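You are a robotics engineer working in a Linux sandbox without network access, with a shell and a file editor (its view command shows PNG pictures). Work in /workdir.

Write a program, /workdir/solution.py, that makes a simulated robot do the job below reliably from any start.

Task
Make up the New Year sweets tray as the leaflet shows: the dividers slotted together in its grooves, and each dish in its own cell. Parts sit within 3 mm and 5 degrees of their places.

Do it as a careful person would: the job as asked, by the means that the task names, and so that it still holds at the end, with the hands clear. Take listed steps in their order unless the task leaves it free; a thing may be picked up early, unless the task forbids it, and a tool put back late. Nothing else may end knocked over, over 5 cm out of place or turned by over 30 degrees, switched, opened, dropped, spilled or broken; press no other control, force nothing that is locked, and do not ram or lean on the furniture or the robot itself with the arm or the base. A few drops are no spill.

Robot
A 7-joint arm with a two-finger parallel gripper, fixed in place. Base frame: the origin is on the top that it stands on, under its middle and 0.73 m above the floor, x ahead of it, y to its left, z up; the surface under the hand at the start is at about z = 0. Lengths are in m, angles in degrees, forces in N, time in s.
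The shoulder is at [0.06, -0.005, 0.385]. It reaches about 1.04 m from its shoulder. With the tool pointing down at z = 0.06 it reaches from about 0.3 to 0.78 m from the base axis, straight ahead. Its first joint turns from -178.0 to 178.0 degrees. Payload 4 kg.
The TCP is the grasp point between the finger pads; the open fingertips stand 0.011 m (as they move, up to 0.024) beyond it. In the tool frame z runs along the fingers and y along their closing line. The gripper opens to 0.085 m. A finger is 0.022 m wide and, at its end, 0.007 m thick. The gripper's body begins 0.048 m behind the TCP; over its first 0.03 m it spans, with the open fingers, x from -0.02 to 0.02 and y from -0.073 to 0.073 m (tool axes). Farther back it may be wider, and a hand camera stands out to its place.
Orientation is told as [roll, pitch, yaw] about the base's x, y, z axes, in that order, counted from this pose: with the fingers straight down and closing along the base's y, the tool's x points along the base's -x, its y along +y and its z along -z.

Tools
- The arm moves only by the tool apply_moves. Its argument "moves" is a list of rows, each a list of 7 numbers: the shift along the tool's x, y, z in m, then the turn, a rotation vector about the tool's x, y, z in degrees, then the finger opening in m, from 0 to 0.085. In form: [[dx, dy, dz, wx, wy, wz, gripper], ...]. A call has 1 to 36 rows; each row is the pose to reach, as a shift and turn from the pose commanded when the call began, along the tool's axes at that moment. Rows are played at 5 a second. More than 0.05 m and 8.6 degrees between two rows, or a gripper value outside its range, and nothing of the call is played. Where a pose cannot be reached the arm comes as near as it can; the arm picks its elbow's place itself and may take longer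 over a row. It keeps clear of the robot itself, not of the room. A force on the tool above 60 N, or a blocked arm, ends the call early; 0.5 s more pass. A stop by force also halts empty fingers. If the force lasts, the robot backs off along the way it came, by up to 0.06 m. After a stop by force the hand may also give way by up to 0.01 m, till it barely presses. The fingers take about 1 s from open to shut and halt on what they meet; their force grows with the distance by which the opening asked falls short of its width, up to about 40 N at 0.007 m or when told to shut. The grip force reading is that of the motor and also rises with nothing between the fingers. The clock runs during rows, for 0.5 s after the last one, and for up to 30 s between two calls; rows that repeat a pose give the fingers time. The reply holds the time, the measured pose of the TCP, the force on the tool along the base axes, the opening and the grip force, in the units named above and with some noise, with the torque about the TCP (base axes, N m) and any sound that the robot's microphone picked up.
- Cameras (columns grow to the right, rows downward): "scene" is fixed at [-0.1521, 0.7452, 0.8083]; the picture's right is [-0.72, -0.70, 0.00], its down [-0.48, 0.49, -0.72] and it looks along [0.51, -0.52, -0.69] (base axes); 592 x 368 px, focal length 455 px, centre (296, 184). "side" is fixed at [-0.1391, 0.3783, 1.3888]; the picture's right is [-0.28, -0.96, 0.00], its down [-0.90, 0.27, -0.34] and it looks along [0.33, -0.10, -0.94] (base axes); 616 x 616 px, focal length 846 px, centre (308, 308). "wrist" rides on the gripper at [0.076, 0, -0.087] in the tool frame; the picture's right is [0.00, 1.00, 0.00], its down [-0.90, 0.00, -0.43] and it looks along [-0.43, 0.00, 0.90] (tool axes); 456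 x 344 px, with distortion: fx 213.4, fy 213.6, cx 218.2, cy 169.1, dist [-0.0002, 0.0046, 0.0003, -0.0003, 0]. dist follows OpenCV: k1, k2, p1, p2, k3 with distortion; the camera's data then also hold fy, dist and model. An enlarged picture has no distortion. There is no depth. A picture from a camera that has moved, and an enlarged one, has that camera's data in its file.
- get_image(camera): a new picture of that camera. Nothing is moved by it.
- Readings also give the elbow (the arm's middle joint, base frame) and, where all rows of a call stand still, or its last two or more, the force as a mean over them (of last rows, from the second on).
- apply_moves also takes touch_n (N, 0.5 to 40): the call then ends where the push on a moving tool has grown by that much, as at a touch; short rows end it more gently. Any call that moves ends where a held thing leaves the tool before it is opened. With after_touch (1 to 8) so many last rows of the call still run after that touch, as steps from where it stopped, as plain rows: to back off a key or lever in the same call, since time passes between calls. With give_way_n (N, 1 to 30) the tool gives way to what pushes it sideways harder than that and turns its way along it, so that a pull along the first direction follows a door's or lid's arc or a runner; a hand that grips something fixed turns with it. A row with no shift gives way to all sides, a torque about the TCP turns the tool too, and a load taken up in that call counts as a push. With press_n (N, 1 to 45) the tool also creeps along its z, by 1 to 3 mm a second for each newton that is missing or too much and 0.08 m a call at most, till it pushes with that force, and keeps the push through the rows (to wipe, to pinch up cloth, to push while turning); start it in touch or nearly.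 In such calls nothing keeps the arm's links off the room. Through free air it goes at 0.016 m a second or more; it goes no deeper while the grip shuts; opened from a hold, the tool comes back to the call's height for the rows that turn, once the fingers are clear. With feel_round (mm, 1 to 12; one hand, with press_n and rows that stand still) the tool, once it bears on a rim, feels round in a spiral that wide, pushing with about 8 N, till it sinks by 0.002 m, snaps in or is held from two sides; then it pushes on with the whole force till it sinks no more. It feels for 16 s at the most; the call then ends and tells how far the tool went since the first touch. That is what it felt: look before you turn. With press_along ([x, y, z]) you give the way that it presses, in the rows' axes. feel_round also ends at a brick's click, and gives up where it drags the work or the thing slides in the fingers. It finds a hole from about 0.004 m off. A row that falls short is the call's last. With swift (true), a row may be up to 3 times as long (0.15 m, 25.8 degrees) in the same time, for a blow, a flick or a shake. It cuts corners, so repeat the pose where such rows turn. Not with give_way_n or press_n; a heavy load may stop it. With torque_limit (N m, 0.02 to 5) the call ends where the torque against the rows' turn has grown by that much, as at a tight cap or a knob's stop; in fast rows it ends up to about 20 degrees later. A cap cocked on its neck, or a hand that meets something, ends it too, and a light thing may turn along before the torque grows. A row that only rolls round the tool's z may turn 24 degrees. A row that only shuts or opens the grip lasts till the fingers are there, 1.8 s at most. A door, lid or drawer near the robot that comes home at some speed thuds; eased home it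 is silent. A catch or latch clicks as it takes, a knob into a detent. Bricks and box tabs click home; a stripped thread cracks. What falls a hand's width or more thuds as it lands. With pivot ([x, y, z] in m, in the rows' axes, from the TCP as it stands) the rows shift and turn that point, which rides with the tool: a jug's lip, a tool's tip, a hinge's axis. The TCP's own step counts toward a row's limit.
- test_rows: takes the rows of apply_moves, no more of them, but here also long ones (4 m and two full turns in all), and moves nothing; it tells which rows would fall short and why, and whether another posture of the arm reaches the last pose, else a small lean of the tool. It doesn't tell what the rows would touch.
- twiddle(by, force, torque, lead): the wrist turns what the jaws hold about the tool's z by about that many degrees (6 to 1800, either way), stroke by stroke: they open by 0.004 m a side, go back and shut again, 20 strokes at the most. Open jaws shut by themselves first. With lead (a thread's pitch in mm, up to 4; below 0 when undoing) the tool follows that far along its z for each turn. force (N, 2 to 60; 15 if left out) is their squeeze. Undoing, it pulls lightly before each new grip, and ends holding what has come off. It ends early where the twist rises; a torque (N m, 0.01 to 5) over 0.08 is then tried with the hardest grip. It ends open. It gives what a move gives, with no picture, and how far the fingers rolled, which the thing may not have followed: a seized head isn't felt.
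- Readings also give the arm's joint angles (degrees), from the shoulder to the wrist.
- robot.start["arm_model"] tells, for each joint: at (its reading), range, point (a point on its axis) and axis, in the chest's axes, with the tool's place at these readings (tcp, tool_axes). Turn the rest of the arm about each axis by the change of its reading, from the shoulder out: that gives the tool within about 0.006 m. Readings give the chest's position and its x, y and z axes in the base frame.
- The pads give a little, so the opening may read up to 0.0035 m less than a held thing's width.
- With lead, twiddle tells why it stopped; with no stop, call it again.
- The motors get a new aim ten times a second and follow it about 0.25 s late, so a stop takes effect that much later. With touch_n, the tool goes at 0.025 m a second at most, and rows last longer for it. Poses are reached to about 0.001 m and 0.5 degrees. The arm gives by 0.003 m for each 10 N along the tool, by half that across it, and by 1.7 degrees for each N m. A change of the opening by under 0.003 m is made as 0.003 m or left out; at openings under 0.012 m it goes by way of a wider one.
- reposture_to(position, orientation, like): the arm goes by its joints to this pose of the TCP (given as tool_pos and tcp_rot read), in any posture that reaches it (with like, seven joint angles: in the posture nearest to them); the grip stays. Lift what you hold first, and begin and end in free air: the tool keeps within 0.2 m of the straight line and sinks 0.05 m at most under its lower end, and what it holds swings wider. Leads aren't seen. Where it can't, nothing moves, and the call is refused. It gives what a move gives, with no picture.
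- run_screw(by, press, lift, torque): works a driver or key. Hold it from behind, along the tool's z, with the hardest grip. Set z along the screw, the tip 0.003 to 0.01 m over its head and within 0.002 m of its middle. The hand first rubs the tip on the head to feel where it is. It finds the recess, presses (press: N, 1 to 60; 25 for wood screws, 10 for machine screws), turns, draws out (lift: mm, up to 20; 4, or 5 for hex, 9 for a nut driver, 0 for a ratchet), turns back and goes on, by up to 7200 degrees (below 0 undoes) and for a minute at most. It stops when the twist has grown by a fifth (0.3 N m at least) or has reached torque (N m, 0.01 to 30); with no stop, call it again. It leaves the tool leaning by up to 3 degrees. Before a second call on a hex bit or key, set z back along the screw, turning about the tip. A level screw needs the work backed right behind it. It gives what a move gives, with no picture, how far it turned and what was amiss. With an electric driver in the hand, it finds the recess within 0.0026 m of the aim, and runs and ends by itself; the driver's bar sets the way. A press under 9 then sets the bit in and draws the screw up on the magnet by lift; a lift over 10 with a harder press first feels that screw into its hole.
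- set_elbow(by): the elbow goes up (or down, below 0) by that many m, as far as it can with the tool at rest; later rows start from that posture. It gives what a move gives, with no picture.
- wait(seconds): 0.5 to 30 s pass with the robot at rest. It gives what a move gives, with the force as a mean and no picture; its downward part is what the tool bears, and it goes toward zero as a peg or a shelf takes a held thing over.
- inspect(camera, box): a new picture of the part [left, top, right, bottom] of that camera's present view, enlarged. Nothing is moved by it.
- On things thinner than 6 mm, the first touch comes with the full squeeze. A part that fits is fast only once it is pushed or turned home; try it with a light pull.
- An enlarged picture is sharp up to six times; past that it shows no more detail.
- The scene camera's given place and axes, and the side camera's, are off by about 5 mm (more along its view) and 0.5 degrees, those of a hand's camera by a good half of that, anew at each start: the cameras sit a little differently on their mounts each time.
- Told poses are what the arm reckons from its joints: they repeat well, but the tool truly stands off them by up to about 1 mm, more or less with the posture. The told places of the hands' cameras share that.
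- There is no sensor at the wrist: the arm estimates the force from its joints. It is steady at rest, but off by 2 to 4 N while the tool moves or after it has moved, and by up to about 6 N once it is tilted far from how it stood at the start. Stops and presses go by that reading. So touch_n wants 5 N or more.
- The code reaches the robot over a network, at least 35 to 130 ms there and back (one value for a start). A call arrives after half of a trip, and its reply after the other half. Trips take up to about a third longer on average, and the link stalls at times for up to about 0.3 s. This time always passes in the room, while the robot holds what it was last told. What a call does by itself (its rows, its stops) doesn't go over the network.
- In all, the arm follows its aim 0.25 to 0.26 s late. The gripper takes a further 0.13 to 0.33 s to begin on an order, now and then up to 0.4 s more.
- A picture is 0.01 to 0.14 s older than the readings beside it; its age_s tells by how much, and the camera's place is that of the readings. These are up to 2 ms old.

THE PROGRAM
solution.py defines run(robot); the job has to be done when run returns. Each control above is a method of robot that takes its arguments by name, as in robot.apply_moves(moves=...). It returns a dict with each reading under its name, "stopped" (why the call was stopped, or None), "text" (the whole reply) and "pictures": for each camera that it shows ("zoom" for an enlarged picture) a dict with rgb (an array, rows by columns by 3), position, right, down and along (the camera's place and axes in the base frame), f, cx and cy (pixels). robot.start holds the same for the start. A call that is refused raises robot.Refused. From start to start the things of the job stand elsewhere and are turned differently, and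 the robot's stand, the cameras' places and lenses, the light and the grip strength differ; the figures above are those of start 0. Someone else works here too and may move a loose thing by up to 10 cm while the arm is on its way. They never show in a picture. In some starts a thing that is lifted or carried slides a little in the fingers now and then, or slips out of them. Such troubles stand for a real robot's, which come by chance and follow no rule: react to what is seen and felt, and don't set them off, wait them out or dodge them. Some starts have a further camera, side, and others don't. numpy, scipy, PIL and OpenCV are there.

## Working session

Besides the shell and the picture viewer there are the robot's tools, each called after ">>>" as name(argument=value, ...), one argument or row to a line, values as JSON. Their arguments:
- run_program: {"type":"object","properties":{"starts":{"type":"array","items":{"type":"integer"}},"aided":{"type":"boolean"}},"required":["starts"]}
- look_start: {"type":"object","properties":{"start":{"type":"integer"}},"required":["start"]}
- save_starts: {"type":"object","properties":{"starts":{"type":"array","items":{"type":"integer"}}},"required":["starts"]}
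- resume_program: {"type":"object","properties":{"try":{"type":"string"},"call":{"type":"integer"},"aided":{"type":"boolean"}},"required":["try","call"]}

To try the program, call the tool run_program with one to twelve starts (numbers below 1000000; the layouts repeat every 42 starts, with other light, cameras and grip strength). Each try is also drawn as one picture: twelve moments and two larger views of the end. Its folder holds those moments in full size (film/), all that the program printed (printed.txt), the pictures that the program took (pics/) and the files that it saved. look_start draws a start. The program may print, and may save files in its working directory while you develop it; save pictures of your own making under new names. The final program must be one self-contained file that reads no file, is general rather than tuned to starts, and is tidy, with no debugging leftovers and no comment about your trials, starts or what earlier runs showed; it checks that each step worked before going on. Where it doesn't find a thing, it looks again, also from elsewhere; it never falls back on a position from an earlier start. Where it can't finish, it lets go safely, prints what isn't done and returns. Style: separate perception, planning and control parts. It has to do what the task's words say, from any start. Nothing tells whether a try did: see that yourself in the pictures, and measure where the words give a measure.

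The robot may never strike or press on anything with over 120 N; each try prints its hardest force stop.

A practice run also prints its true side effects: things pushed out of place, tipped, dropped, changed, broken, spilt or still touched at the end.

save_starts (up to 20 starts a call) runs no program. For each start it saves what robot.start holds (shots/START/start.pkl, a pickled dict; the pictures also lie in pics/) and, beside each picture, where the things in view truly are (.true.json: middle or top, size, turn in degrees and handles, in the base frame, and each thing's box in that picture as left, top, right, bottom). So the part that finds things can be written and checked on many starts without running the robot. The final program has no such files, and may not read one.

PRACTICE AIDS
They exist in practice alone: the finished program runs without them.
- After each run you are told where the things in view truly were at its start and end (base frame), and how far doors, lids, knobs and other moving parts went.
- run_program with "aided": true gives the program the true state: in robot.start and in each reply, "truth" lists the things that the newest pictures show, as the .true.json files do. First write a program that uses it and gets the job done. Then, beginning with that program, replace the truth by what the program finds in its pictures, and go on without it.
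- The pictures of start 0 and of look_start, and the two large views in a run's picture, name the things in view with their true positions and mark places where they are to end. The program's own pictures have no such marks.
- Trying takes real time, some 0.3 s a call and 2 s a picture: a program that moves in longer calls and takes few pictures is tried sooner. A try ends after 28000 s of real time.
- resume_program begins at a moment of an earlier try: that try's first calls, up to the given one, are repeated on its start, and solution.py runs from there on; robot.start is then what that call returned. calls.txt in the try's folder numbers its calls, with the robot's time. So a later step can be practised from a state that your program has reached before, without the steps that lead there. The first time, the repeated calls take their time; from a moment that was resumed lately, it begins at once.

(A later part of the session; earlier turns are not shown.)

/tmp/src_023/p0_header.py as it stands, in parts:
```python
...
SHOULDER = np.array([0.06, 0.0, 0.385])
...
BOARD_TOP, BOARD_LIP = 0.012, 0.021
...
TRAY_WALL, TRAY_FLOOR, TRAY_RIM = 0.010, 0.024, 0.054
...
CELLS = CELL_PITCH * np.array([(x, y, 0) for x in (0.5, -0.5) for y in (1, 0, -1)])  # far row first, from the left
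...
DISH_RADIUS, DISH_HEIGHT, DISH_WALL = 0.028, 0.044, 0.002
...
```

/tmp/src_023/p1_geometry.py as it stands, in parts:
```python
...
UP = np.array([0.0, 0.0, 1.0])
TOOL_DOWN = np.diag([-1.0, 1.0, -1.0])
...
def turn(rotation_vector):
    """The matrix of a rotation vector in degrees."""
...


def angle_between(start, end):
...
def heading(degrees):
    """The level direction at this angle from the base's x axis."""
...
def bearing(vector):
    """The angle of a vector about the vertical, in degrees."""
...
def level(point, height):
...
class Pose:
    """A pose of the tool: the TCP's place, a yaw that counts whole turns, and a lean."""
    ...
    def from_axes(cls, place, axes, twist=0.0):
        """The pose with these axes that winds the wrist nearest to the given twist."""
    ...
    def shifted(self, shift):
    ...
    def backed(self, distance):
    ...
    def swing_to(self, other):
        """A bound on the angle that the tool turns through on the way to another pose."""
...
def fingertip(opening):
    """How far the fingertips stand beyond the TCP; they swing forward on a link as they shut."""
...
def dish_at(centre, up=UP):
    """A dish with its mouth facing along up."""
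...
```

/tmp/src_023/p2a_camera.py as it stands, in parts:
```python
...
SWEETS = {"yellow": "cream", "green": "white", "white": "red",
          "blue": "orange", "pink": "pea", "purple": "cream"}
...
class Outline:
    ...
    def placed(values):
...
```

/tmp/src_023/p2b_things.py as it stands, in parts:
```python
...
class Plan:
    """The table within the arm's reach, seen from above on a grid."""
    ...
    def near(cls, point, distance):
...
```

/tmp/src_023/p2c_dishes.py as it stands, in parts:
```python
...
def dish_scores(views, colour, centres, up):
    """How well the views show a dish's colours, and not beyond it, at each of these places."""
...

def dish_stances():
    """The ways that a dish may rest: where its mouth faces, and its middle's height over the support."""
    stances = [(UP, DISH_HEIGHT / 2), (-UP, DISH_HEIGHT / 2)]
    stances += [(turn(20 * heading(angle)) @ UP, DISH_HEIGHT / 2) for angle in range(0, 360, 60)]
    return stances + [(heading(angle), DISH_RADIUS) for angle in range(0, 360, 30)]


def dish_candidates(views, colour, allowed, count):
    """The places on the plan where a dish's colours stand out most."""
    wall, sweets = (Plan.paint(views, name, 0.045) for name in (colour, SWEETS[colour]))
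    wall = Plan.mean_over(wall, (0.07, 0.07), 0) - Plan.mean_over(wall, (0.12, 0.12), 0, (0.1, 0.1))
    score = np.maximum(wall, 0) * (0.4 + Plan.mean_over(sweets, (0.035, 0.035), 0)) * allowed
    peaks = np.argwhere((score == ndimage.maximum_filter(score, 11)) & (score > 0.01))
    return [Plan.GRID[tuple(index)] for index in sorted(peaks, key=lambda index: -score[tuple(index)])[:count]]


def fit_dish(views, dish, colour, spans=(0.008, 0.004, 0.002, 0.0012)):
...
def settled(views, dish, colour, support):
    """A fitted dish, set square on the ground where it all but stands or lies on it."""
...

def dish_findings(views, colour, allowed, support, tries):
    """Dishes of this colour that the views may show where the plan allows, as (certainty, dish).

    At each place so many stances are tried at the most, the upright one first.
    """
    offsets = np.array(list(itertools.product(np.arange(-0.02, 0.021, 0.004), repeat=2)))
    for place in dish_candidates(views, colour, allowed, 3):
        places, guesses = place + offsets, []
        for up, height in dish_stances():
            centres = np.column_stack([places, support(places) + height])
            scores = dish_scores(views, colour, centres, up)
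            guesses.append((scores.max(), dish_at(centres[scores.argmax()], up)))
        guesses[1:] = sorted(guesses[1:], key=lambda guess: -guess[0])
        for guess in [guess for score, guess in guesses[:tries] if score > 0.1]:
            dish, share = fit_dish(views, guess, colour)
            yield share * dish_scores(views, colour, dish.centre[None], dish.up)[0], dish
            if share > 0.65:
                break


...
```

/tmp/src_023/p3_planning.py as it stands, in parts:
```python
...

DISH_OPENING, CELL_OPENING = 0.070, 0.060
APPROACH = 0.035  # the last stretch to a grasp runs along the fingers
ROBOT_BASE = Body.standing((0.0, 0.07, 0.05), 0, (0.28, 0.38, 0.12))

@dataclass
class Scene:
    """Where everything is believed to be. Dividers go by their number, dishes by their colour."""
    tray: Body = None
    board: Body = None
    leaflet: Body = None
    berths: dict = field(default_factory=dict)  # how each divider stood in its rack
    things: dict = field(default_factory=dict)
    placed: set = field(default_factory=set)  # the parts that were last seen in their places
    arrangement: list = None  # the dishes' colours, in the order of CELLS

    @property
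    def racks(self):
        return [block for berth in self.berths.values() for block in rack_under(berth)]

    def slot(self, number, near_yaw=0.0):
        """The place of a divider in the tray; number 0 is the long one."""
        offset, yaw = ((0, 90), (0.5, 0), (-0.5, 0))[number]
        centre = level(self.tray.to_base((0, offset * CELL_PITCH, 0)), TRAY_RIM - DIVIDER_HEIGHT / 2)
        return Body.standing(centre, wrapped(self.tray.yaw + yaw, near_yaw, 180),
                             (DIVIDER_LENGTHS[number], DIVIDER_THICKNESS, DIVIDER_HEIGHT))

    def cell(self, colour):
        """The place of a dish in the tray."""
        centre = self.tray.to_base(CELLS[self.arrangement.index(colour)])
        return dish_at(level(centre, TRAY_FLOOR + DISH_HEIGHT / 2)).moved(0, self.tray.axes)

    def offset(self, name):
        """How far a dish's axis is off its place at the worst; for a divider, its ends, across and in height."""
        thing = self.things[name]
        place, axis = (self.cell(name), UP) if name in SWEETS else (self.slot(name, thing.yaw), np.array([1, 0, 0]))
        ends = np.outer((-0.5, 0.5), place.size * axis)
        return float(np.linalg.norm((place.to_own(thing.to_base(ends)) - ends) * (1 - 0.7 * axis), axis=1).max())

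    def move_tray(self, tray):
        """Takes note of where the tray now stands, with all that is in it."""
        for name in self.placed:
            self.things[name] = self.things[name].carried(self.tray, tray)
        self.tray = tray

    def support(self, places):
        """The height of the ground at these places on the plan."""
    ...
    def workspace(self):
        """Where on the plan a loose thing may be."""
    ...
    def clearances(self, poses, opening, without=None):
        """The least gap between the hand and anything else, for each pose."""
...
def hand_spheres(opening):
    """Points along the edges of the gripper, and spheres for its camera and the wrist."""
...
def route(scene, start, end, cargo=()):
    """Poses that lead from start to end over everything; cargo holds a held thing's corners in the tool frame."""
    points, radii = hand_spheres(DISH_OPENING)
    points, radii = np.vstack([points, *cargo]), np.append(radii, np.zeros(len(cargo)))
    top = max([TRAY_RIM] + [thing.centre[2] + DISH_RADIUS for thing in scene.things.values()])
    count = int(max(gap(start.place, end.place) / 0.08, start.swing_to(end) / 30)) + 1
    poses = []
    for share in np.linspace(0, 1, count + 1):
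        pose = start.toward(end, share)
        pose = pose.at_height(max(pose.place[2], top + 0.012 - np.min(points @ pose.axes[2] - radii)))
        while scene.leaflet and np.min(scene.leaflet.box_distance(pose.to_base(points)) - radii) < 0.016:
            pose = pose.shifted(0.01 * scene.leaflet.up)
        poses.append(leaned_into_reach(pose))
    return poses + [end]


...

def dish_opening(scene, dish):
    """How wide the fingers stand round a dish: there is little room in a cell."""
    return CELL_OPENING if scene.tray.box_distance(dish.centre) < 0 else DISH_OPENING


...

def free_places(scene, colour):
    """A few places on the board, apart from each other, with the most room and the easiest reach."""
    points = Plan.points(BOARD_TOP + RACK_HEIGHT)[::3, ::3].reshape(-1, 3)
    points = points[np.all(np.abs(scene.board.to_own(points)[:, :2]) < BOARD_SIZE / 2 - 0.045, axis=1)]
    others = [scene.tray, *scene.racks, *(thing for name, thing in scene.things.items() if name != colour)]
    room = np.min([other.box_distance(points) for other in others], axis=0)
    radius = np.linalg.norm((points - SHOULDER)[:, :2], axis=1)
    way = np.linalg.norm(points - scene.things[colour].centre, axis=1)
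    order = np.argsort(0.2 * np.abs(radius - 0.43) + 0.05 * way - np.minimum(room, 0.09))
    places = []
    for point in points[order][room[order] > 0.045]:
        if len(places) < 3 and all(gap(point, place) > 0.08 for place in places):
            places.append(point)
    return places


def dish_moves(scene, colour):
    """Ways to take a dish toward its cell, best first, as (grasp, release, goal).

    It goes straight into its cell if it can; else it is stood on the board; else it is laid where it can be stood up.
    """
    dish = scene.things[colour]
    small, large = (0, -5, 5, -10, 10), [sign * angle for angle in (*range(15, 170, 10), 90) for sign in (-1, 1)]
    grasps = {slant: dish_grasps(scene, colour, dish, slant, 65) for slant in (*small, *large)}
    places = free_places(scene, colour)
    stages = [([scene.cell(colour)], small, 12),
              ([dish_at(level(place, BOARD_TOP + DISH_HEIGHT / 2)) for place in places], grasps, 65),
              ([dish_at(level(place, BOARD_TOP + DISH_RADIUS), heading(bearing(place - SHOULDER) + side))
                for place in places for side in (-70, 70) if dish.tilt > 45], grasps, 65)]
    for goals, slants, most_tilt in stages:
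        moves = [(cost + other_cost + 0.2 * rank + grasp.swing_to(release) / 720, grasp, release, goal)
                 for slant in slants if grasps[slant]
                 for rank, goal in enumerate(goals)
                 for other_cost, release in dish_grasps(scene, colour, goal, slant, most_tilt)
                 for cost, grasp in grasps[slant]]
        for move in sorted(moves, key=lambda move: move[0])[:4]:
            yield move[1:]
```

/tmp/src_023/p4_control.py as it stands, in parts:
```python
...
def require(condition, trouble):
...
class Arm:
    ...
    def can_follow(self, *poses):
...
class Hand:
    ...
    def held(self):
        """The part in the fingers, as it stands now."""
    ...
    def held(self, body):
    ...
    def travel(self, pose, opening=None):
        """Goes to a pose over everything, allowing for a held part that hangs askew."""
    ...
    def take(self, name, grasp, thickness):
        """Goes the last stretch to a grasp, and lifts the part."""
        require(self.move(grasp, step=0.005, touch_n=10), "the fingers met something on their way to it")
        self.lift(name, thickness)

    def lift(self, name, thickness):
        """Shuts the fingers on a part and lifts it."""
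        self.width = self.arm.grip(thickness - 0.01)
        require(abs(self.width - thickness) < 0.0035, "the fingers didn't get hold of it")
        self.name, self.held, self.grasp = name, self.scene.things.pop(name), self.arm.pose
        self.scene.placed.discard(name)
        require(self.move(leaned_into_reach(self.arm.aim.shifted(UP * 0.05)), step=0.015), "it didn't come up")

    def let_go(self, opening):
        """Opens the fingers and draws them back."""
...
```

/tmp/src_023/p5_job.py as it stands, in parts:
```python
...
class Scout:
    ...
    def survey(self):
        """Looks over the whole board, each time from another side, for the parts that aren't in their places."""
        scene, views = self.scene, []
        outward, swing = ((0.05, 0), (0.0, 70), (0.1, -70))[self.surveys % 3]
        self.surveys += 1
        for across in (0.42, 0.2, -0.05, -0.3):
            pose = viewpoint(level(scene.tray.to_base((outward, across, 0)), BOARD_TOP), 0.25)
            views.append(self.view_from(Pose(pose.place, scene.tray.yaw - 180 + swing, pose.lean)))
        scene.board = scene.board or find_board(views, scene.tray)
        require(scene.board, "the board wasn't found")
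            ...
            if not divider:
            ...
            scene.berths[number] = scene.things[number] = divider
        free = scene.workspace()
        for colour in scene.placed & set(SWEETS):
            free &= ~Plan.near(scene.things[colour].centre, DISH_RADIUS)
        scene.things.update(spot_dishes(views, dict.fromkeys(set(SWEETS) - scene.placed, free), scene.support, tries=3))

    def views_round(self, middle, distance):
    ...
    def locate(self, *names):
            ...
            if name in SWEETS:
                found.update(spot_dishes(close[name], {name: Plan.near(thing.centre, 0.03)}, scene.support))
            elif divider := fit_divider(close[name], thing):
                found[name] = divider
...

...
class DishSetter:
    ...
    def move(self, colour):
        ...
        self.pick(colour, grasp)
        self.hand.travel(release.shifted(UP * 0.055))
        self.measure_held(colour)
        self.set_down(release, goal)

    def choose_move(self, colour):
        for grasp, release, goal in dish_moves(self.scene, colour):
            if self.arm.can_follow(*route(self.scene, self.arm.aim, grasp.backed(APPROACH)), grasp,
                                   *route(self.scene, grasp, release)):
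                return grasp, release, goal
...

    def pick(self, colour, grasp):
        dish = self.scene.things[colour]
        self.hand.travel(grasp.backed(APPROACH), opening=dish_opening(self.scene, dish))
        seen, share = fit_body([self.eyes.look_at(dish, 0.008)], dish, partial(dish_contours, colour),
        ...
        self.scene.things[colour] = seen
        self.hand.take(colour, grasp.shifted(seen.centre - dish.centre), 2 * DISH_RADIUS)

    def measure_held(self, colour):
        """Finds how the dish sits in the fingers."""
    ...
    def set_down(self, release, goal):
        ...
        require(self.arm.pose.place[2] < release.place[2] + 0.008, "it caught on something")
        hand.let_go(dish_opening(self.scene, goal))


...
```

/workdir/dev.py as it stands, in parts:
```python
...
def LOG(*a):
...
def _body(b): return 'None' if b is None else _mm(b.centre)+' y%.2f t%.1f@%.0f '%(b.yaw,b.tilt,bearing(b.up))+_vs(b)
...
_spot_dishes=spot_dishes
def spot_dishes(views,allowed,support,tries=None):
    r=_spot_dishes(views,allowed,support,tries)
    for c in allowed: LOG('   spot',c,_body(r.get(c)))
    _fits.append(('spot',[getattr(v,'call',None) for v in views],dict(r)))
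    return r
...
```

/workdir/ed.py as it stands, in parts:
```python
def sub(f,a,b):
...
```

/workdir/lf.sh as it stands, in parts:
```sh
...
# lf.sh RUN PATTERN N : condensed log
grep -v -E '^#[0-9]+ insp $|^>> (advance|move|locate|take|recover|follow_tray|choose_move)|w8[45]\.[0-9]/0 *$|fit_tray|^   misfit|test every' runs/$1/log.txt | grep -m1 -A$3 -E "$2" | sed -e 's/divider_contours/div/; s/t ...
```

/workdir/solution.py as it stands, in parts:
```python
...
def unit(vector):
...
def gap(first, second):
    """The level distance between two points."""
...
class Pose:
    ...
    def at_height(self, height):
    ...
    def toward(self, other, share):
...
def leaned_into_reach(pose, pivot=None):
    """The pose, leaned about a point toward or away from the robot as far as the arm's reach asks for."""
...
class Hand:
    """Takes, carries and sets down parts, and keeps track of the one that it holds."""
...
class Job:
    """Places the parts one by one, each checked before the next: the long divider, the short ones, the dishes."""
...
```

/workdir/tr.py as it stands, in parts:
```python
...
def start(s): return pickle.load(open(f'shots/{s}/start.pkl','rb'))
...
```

View /workdir/v/leaf.png

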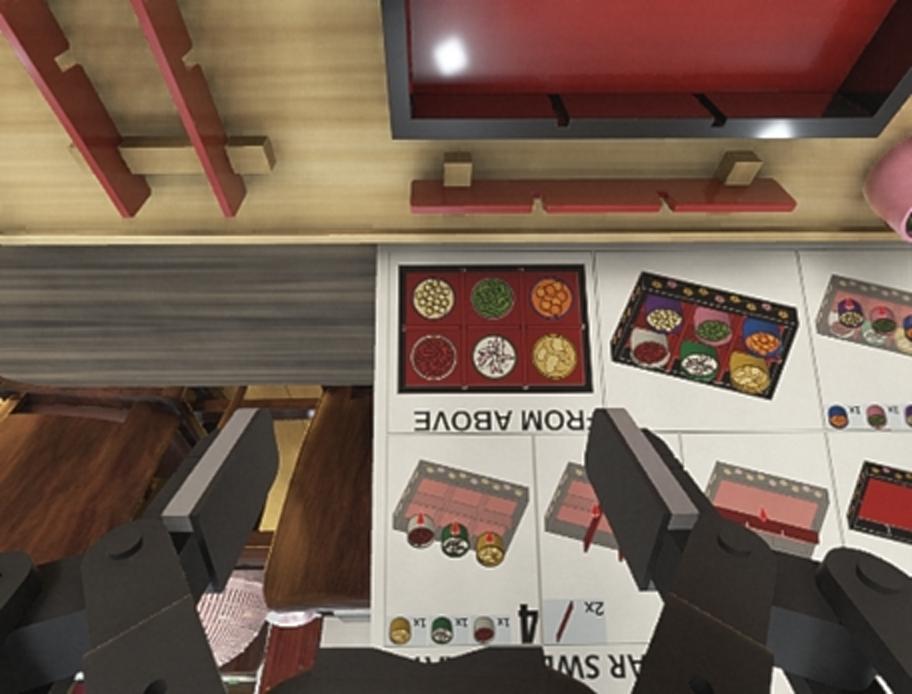

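```bash
cd /workdir && for d in runs/01[78]_* runs/02[013]_*; do grep -H -E "held thing left" $d/log.txt | sed -e 's/runs.//; s/.log.txt//; s/the commanded pose is now the measured one//; s/the held thing left the tool//' | cut -c1-230; done
```

```text
017_start4:#49 t89 n5 [439.2 218.9 102.0] [-0.2,0.1,-89.9] F[1,0,0] w0.0/34 stopped in row 5: ;  long[441,243,31]y-90
017_start4:#321 t561 n5 [215.7 455.0 108.3] [0.0,0.2,-119.9] F[0,0,-1] w45.8/0 stopped in row 4: ;  blue[217,456,34]y53
018_start10:#62 t121 n7 [313.5 214.5 159.6] [0.2,-0.1,-90.0] F[1,-2,-1] w0.0/29 stopped in row 6: ;  long[374,240,57]y-93t90
018_start10:#320 t540 n13 [357.1 -34.6 115.1] [-0.5,-0.3,179.7] F[0,-1,0] w0.0/29 stopped in row 12: ;  long[388,241,57]y-91t90 short[365,19,29]y-1t90
018_start11:#206 t377 n5 [413.6 647.6 101.4] [1.1,4.8,-92.7] F[3,1,-1] w44.1/0 stopped in row 5: ;  blue[387,718,28]y-150t89
018_start13:#216 t373 n8 [324.7 282.1 115.7] [-0.1,-0.1,-180.0] F[0,-1,2] w0.0/28 stopped in row 5: ;  short[308,283,55]y1t11
020_start10:#152 t265 n5 [439.3 -158.7 110.7] [0.1,0.3,164.9] F[-1,-1,-2] w46.5/0 stopped in row 5: ;  green[440,-157,34]y-176
020_start10:#167 t291 n15 [368.4 156.3 141.0] [0.0,0.0,-147.8] F[0,-1,0] w46.5/0 stopped in row 11: ;  short[313,208,39]y0 yello[351,321,46]y-90 green[386,68,34]y-154
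020_start11:#278 t514 n15 [308.3 468.7 141.2] [-0.1,-4.6,-122.9] F[2,-1,0] w46.4/0 stopped in row 4: ;  purpl[287,577,40]y59t84
020_start13:#146 t280 n5 [386.2 -36.6 102.2] [0.0,0.0,179.7] F[1,-2,2] w0.0/28 stopped in row 5: ;  short[313,283,39]y0 short[371,-35,31]y0t2
020_start13:#233 t435 n11 [380.2 479.0 132.8] [0.0,0.3,-125.2] F[1,-1,0] w46.4/0 stopped in row 4: ;  yello[384,603,40]y14t89
020_start24:#147 t265 n5 [217.0 552.5 109.5] [0.1,-0.1,-105.1] F[0,-1,0] w46.4/0 stopped in row 5: ;  yello[193,589,40]y-148t88
021_start13:#213 t390 n5 [349.0 244.6 122.3] [0.0,-5.0,-135.0] F[1,-1,0] w46.0/0 stopped in row 5: ;  green[358,238,46]y45
021_start24:#94 t175 n5 [387.2 64.6 102.3] [0.1,-0.2,179.6] F[-1,-1,-1] w0.0/28 stopped in row 5: ;  short[371,65,31]y0
021_start24:#316 t576 n5 [353.8 668.0 109.8] [0.2,5.1,-120.1] F[0,-1,0] w46.4/0 stopped in row 5: ;  purpl[356,676,34]y93t1
021_start8:#153 t275 n5 [415.3 -214.5 102.2] [0.2,-19.2,89.8] F[1,0,0] w46.4/0 stopped in row 5: ;  green[424,-218,22]y-79
023_start14:#185 t332 n11 [337.2 350.0 139.8] [-0.2,0.3,-130.8] F[2,0,0] w45.9/0 stopped in row 7: ;  
023_start18:#304 t537 n15 [302.0 409.0 140.6] [0.0,-4.6,-125.9] F[0,0,1] w45.8/0 stopped in row 6: ;  
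023_start21:#206 t375 n3 [215.3 560.0 97.6] [0.2,25.3,-104.9] F[0,2,2] w44.0/0 stopped in row 3: ;  
023_start21:#221 t403 n12 [216.4 565.7 141.8] [-0.2,0.0,-172.7] F[0,0,0] w46.1/0 stopped in row 10: ;  
```

```bash
cd /workdir && cat ed.py
python3 - <<'E'
from ed import sub
f='src/p3_planning.py'
s=open(f).read()
a=s.index('def dish_opening(scene, dish):'); b=s.index('def free_places')
s=s[:a]+'''@dataclass
class Hold:
    """How the fingers sit on a dish, in its own frame: where their tips end, the tool's axes, and the width held."""
    tips: np.ndarray
    axes: np.ndarray
    width: float


@dataclass
class Grasp:
    """A pose of the tool with the fingers open round a dish."""
    pose: Pose
    opening: float
    width: float
    cost: float


def hold_across(slant, depth):
    """The hold across a dish with the fingers at this slant to its axis; depth runs from 1 (full) to 0 (the tips)."""
    axes = turn((0, slant, 0)) @ TOOL_DOWN
    share, end = np.clip((abs(slant) - 15) / 75, 0, 1), np.sign(np.round(-1.7 * axes[2, 2]))
    full = UP * 0.014 * (1 - share) + (0.008 + 0.002 * share) * axes[:, 2]
    least = UP * (0.0025 + 0.0135 * end) + (0.002 if end else -0.004) * axes[:, 2]
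    return Hold(least + depth * (full - least), axes, 2 * DISH_RADIUS)


def hold_by_ends(side, depth):
    """The hold on a dish by its foot and its lip."""
    axes = turn((90 * side, 0, 0)) @ TOOL_DOWN
    return Hold((0.014 * depth - 0.006) * axes[:, 2], axes, DISH_HEIGHT)


def dish_grasps(scene, colour, dish, hold, most_tilt):
    """The cheapest sound grasps on a dish with this hold. The fingers stand less wide where there is little room."""
    frame = turn(UP * bearing(dish.up)) @ turn((0, dish.tilt, 0)) if 1 < dish.tilt < 179 else dish.axes
    poses = []
    for roll in range(0, 360, 15):
        rolled = turn(dish.up * roll) @ frame
        axes = rolled @ hold.axes
        if angle_between(axes[:, 2], -UP) <= most_tilt and abs(axes[2, 1]) < 0.4:
            pose = Pose.from_axes(dish.centre + rolled @ hold.tips, axes).backed(fingertip(hold.width))
            if scene.untried(pose) and all(map(within_reach, (pose, pose.backed(APPROACH), pose.shifted(UP * 0.05)))):
                poses.append(pose)
    for opening in (hold.width + 0.014, hold.width + 0.004) if poses else ():
        rooms = scene.clearances(poses, opening, without=colour)
        grasps = [Grasp(pose, opening, hold.width, pose.tilt / 10 + (pose.twist / 150) ** 4
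                        + 2 * abs(pose.axes[2, 1]) + 2 * max(1 - room / 0.008, 0) - 200 * (opening - hold.width))
                  for pose, room in zip(poses, rooms) if room > 0]
        if grasps:
            return sorted(grasps, key=lambda grasp: grasp.cost)[:2]
    return []


'''+s[b:]
a=s.index('def dish_moves(scene, colour):')
s=s[:a]+'''def dish_stages(scene, colour):
    """Where a dish may go next, best first, as (goals, the holds to try at each depth, the tool's greatest tilt).

    It goes straight into its cell if it can. Else it is put on the board, as near to upright as the hand can turn it.
    """
    dish, places = scene.things[colour], free_places(scene, colour)
    straight = [partial(hold_across, slant) for slant in (0, -5, 5, -10, 10)]
    slanted = straight + [partial(hold_across, sign * slant)
                          for slant in (*range(15, 180, 10), 90, 180) for sign in (-1, 1)]
    yield [scene.cell(colour)], straight, 12
    yield [dish_at(level(place, BOARD_TOP + DISH_HEIGHT / 2)) for place in places], slanted, 65
    if dish.tilt > 45:
        lying = [dish_at(level(place, BOARD_TOP + DISH_RADIUS), heading(bearing(place - SHOULDER) + side))
                 for place in places for side in (-70, 70)]
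        yield lying, slanted, 65
        yield lying, [partial(hold_by_ends, side) for side in (-1, 1)], 65
        yield [dish_at(level(place, BOARD_TOP + DISH_HEIGHT / 2), -UP) for place in places], slanted, 65


def dish_moves(scene, colour):
    """Ways to take a dish toward its cell, best first, as (grasp, release, goal)."""
    for (goals, holds, most_tilt), depth in itertools.product(dish_stages(scene, colour), (1.0, 0.5, 0.0)):
        moves = []
        for hold in (hold_at(depth) for hold_at in holds):
            grasps = dish_grasps(scene, colour, scene.things[colour], hold, 65)
            moves += [(grasp.cost + release.cost + 0.2 * rank + grasp.pose.swing_to(release.pose) / 720,
                       grasp, release, goal)
                      for rank, goal in enumerate(goals) if grasps
                      for release in dish_grasps(scene, colour, goal, hold, most_tilt) for grasp in grasps]
        for move in sorted(moves, key=lambda move: move[0])[:4]:
            yield move[1:]
'''
open(f,'w').write(s)
sub(f,'DISH_OPENING, CELL_OPENING = 0.070, 0.060\n','')
sub(f,'hand_spheres(DISH_OPENING)','hand_spheres(0.07)')
sub(f,'''    arrangement: list = None  # the dishes' colours, in the order of CELLS
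''','''    arrangement: list = None  # the dishes' colours, in the order of CELLS
    missed: list = field(default_factory=list)  # the grasps that have failed since a part was last moved
''')
sub(f,'''    def move_tray(self, tray):''','''    def untried(self, pose):
        """Whether a grasp differs from those that have failed."""
        return all(np.linalg.norm(pose.place - missed.place) > 0.012
                   or np.abs(np.diag(pose.axes.T @ missed.axes)).min() < 0.94 for missed in self.missed)

    def move_tray(self, tray):''')
f='src/p4_control.py'
sub(f,'''        require(self.move(grasp, step=0.005, touch_n=10), "the fingers met something on their way to it")
''','''        self.scene.missed.append(grasp)
        require(self.move(grasp, step=0.005, touch_n=10), "the fingers met something on their way to it")
''')
sub(f,'''        self.scene.placed.discard(name)
''','''        self.scene.placed.discard(name)
        self.scene.missed.clear()
''')
f='src/p5_job.py'
sub(f,'''        self.hand.travel(release.shifted(UP * 0.055))
        self.measure_held(colour)
        self.set_down(release, goal)
''','''        self.hand.travel(release.pose.shifted(UP * 0.055))
        self.measure_held(colour)
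        self.set_down(release.pose, goal)
        self.hand.let_go(release.opening)
''')
sub(f,'''            if self.arm.can_follow(*route(self.scene, self.arm.aim, grasp.backed(APPROACH)), grasp,
                                   *route(self.scene, grasp, release)):''','''            if self.arm.can_follow(*route(self.scene, self.arm.aim, grasp.pose.backed(APPROACH)), grasp.pose,
                                   *route(self.scene, grasp.pose, release.pose)):''')
sub(f,'self.hand.travel(grasp.backed(APPROACH), opening=dish_opening(self.scene, dish))','self.hand.travel(grasp.pose.backed(APPROACH), opening=grasp.opening)')
sub(f,'self.hand.take(colour, grasp.shifted(seen.centre - dish.centre), 2 * DISH_RADIUS)','self.hand.take(colour, grasp.pose.shifted(seen.centre - dish.centre), grasp.width)')
sub(f,'''        hand.let_go(dish_opening(self.scene, goal))
''','')
E
cat t37.py
```

```text
def sub(f,a,b):
    f='/workdir/'+f; s=open(f).read(); assert s.count(a)==1,(f,a,s.count(a)); open(f,'w').write(s.replace(a,b))
"""planner coverage for dishes in the tray: off-centre, wrong cell, tilted on walls, lying"""
from lib import *
rng=np.random.default_rng(int(sys.argv[1]))
def scene(y0,n):
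    tray=Body.standing((.313,y0,.033),0,(*TRAY_SIZE,.042)); board=Body.standing((.325,y0,.006),0,(*BOARD_SIZE,.012))
    leaf=Body(np.array([.586,y0,.132]),turn([0,-55,0]),LEAFLET_SIZE); leaf=leaf.moved(-.01*leaf.up)
    sc=Scene(tray,board,leaf,{0:Body.standing((.44,y0,.031),90,(LONG,.005,.03)),1:Body.standing((.37,y0-.22,.031),0,(SHORT,.005,.03)),2:Body.standing((.37,y0-.28,.031),0,(SHORT,.005,.03))},arrangement=list(SWEETS))
    for k in range(3): sc.things[k]=sc.slot(k)
    for c in list(SWEETS)[:n]: sc.things[c]=sc.cell(c)
    return sc
if __name__=='__main__':
  for kind in sys.argv[2:]:
    res=[]
    for k in range(12):
        n=k%6; sc=scene(rng.choice([.145,.245,.345]),6 if kind=='corner' else n); c=list(SWEETS)[n]; cell=sc.cell(c)
        if kind=='corner': d=cell.moved(np.append(rng.choice([-.007,.007],2),0))
        elif kind=='lying': d=dish_at(level(cell.centre,.052),heading(rng.choice([0,90,180,270])+rng.normal(0,8))); d=d.moved(d.up*rng.uniform(-.012,.012))
        elif kind=='upside': d=dish_at(cell.centre+np.append(rng.uniform(-.007,.007,2),0),-UP)
        elif kind=='tilt':
            a=rng.choice([0,90,180,270]); t=rng.uniform(20,50); d=dish_at(level(cell.centre,.055),turn(t*heading(a+90))@UP)
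        elif kind=='flipb': d=dish_at((rng.uniform(.25,.43),sc.tray.centre[1]+rng.uniform(.2,.4),.034),-UP)
        sc.things[c]=d; t0=time.time(); m=next(dish_moves(sc,c),None)
        res.append('-' if m is None else '%s(t%.0f/%.0f)'%('C' if gap(m[2].centre,cell.centre)<.001 else 'B' if m[2].tilt<1 else 'L',m[0].tilt,m[1].tilt))
    print(kind,' '.join(res),'%.1fs'%(time.time()-t0))
```

```bash
cd /workdir && python3 - <<'E'
from ed import sub
f='src/p2c_dishes.py'
s=open(f).read()
a=s.index('def dish_stances():'); b=s.index('def dish_candidates')
s=s[:a]+'''def dish_stances(in_tray):
    """The ways that a dish may rest: where its mouth faces, and its middle's height over the ground.

    Over the tray it may also lean in a cell, or lie on the dividers or on other dishes.
    """
    stances = [(UP, DISH_HEIGHT / 2), (-UP, DISH_HEIGHT / 2)]
    stances += [(turn(20 * heading(angle)) @ UP, DISH_HEIGHT / 2) for angle in range(0, 360, 60)]
    stances += [(heading(angle), DISH_RADIUS) for angle in range(0, 360, 30)]
    if not in_tray:
        return stances
    stances += [(turn(tilt * heading(angle)) @ UP, DISH_RADIUS) for tilt in (45, 135) for angle in range(0, 360, 45)]
    return [(up, height + rise) for rise in (0.0, 0.015, 0.03, 0.045) for up, height in stances]


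'''+s[b:]
a=s.index('def dish_findings(')
s=s[:a]+'''def dish_guesses(views, colour, place, support):
    """Poses for a dish near a place on the plan: upright on the ground first, then the others from the likeliest."""
    places = place + np.array(list(itertools.product(np.arange(-0.02, 0.021, 0.004), repeat=2)))
    ground = support(places)

    def best(up, height):
        centres = np.column_stack([places, ground + height])
        scores = dish_scores(views, colour, centres, up)
        return scores.max(), dish_at(centres[scores.argmax()], up)

    first, *others = dish_stances(in_tray=ground.max() == TRAY_FLOOR)
    yield best(*first)
    yield from sorted(itertools.starmap(best, others), key=lambda guess: -guess[0])


def dish_findings(views, colour, allowed, support, tries):
    """Dishes of this colour that the views may show where the plan allows, as (certainty, dish).

    At each place so many poses are tried at the most.
    """
    for place in dish_candidates(views, colour, allowed, 3):
        for score, guess in itertools.islice(dish_guesses(views, colour, place, support), tries):
            if score > 0.1:
                dish, share = fit_dish(views, guess, colour)
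                yield share * dish_scores(views, colour, dish.centre[None], dish.up)[0], dish
                if share > 0.65:
                    break


def spot_dishes(views, allowed, support, known, tries=20):
    """The dishes that the views show apart from the known ones, by colour; allowed tells where to look for each."""
    findings = [(certainty, colour, dish) for colour, plan in allowed.items()
                for certainty, dish in dish_findings(views, colour, plan, support, tries) if certainty > 0.1]
    dishes = {}
    for _, colour, dish in sorted(findings, key=lambda finding: -finding[0]):
        if colour not in dishes and all(np.linalg.norm(dish.centre - other.centre) > 0.036
                                        for other in (*known, *dishes.values())):
            dishes[colour] = dish
    return {colour: settled(views, dish, colour, support) for colour, dish in dishes.items()}


'''
open(f,'w').write(s)
f='src/p5_job.py'
sub(f,'''        free = scene.workspace()
        for colour in scene.placed & set(SWEETS):
            free &= ~Plan.near(scene.things[colour].centre, DISH_RADIUS)
        scene.things.update(spot_dishes(views, dict.fromkeys(set(SWEETS) - scene.placed, free), scene.support, tries=3))
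''','''        allowed = dict.fromkeys(set(SWEETS) - scene.placed, scene.workspace())
        scene.things.update(spot_dishes(views, allowed, scene.support, scene.placed_dishes(), tries=3))
''')
sub(f,'''                found.update(spot_dishes(close[name], {name: Plan.near(thing.centre, 0.03)}, scene.support))
''','''                found.update(spot_dishes(close[name], {name: Plan.near(thing.centre, 0.03)}, scene.support,
                                         scene.placed_dishes(without=name)))
''')
f='src/p3_planning.py'
sub(f,'''    def slot(self, number, near_yaw=0.0):''','''    def placed_dishes(self, without=None):
        return [self.things[name] for name in self.placed if name in SWEETS and name != without]

    def slot(self, number, near_yaw=0.0):''')
sub('dev.py','''def spot_dishes(views,allowed,support,tries=None):
    r=_spot_dishes(views,allowed,support,tries)
    for c in allowed: LOG('   spot',c,_body(r.get(c)))
    _fits.append(('spot',[getattr(v,'call',None) for v in views],dict(r)))''','''def spot_dishes(views,allowed,support,known,tries=20):
    r=_spot_dishes(views,allowed,support,known,tries)
    for c in allowed: LOG('   spot',c,'c%.2f'%dish_scores(views,c,r[c].centre[None],r[c].up)[0] if c in r else '',_body(r.get(c)))
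    _fits.append(('spot',[getattr(v,'call',None) for v in views],dict(r),list(allowed),list(known),support.__self__.tray,support.__self__.board))''')
sub('t37.py',"m[0].tilt,m[1].tilt))","m[0].pose.tilt,m[1].pose.tilt))")
sub('t37.py',"'B' if m[2].tilt<1 else 'L'","'B' if m[2].tilt<1 else 'U' if m[2].tilt>170 else 'E' if m[0].width<.05 else 'L'")
E
python3 t37.py 0 centre corner lying upside tilt flipb 2>&1 | tail -8 ; sed -i "s/if kind=='corner': d=/if kind=='centre': d=dish_at((.35,sc.tray.centre[1]+.25,.034))\n        elif kind=='corner': d=/" t37.py; python3 t37.py 0 centre corner lying upside tilt flipb
```

```text
Traceback (most recent call last):
  File "/workdir/t37.py", line 22, in <module>
    sc.things[c]=d; t0=time.time(); m=next(dish_moves(sc,c),None)
                 ^
NameError: name 'd' is not defined. Did you mean: 'id'?
centre C(t0/0) C(t0/0) C(t0/0) C(t0/0) C(t0/0) C(t5/5) C(t0/0) C(t0/0) C(t0/0) C(t0/0) C(t0/0) C(t0/0) 0.3s
corner C(t0/0) C(t0/0) C(t0/0) C(t0/0) C(t0/0) C(t5/5) C(t0/0) C(t0/0) C(t0/0) C(t0/0) C(t5/5) C(t0/0) 0.3s
lying L(t0/0) L(t0/0) L(t0/0) L(t0/0) L(t0/0) L(t0/0) L(t0/0) L(t0/0) L(t0/0) L(t0/0) L(t0/0) L(t0/0) 0.8s
upside L(t25/65) L(t25/65) L(t25/65) L(t25/65) L(t35/55) L(t35/55) L(t25/65) L(t35/55) L(t35/55) L(t25/65) L(t25/65) L(t35/55) 3.3s
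tilt B(t4/45) C(t41/5) C(t49/0) C(t44/5) B(t10/35) C(t22/5) B(t3/45) C(t36/0) C(t38/10) C(t42/0) B(t7/25) C(t20/0) 0.3s
flipb L(t45/45) L(t45/45) L(t45/45) L(t45/45) L(t45/45) L(t45/45) L(t45/45) L(t45/45) L(t45/45) L(t45/45) L(t45/45) L(t45/45) 1.7s
```

```bash
cd /workdir && cat > x_slip.py <<'E'


# ---- experiment: let each part go once, somewhere on its way ----
_job=[None]; _done=set(); _rng=[None]
_ji=Job.__init__
def _ji2(self,robot):
    _ji(self,robot); _job[0]=self; _done.clear()
    _rng[0]=np.random.default_rng(int(abs(robot.start['pictures']['scene']['position'][0])*1e6)+SEED)
Job.__init__=_ji2
_travel=Hand.travel
def _travel2(self,pose,opening=None):
    rng=_rng[0]; who=_sys._getframe(1).f_code.co_name
    if self.name is not None and self.name not in _done and who in('sight_slot','move') and (self.name in SWEETS)in KINDS and (self.name not in SWEETS or gap(pose.place,self.scene.tray.centre)<.11):
        _done.add(self.name)
        if rng.uniform()>SHARE: return _travel(self,pose,opening)
        arm=self.arm; start=arm.aim; dish=self.name in SWEETS
        goal=pose.at_height(max(pose.place[2],.125)); start=start.at_height(.125)
        if dish:
            goal=goal.at_height(.135); start=start.at_height(.135)
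            s=np.clip(1-rng.uniform(.02,.2)/max(gap(start.place,goal.place),.05),0,1)
        else: s=rng.uniform(0,1)**1.5
        p=start.toward(goal,s).shifted(np.append(rng.normal(0,.006,2),0)); p=leaned_into_reach(Pose(p.place,p.yaw,p.lean+np.append(np.clip(rng.normal(0,14 if dish else 5,2),-25,25),0)))
        self.move(start,p); keep=arm.opening
        way=unit(goal.place-start.place)*(rng.uniform(.05,.1) if dish else rng.uniform(0,.04))
        arm.move(p.shifted(way),opening=self.width+.012,step=.025 if dish else .012,rest=2)
        LOG('DROP',self.name)
        self.move(arm.aim.shifted(UP*.03)); self.move(arm.aim,opening=keep,rest=4)
    return _travel(self,pose,opening)
Hand.travel=_travel2
E
cat src/p*.py dev.py x_slip.py > solution.py; echo "SEED=1; KINDS=(True,); SHARE=.85" >> solution.py; python3 -m py_compile solution.py
```

```text
(no output)
```

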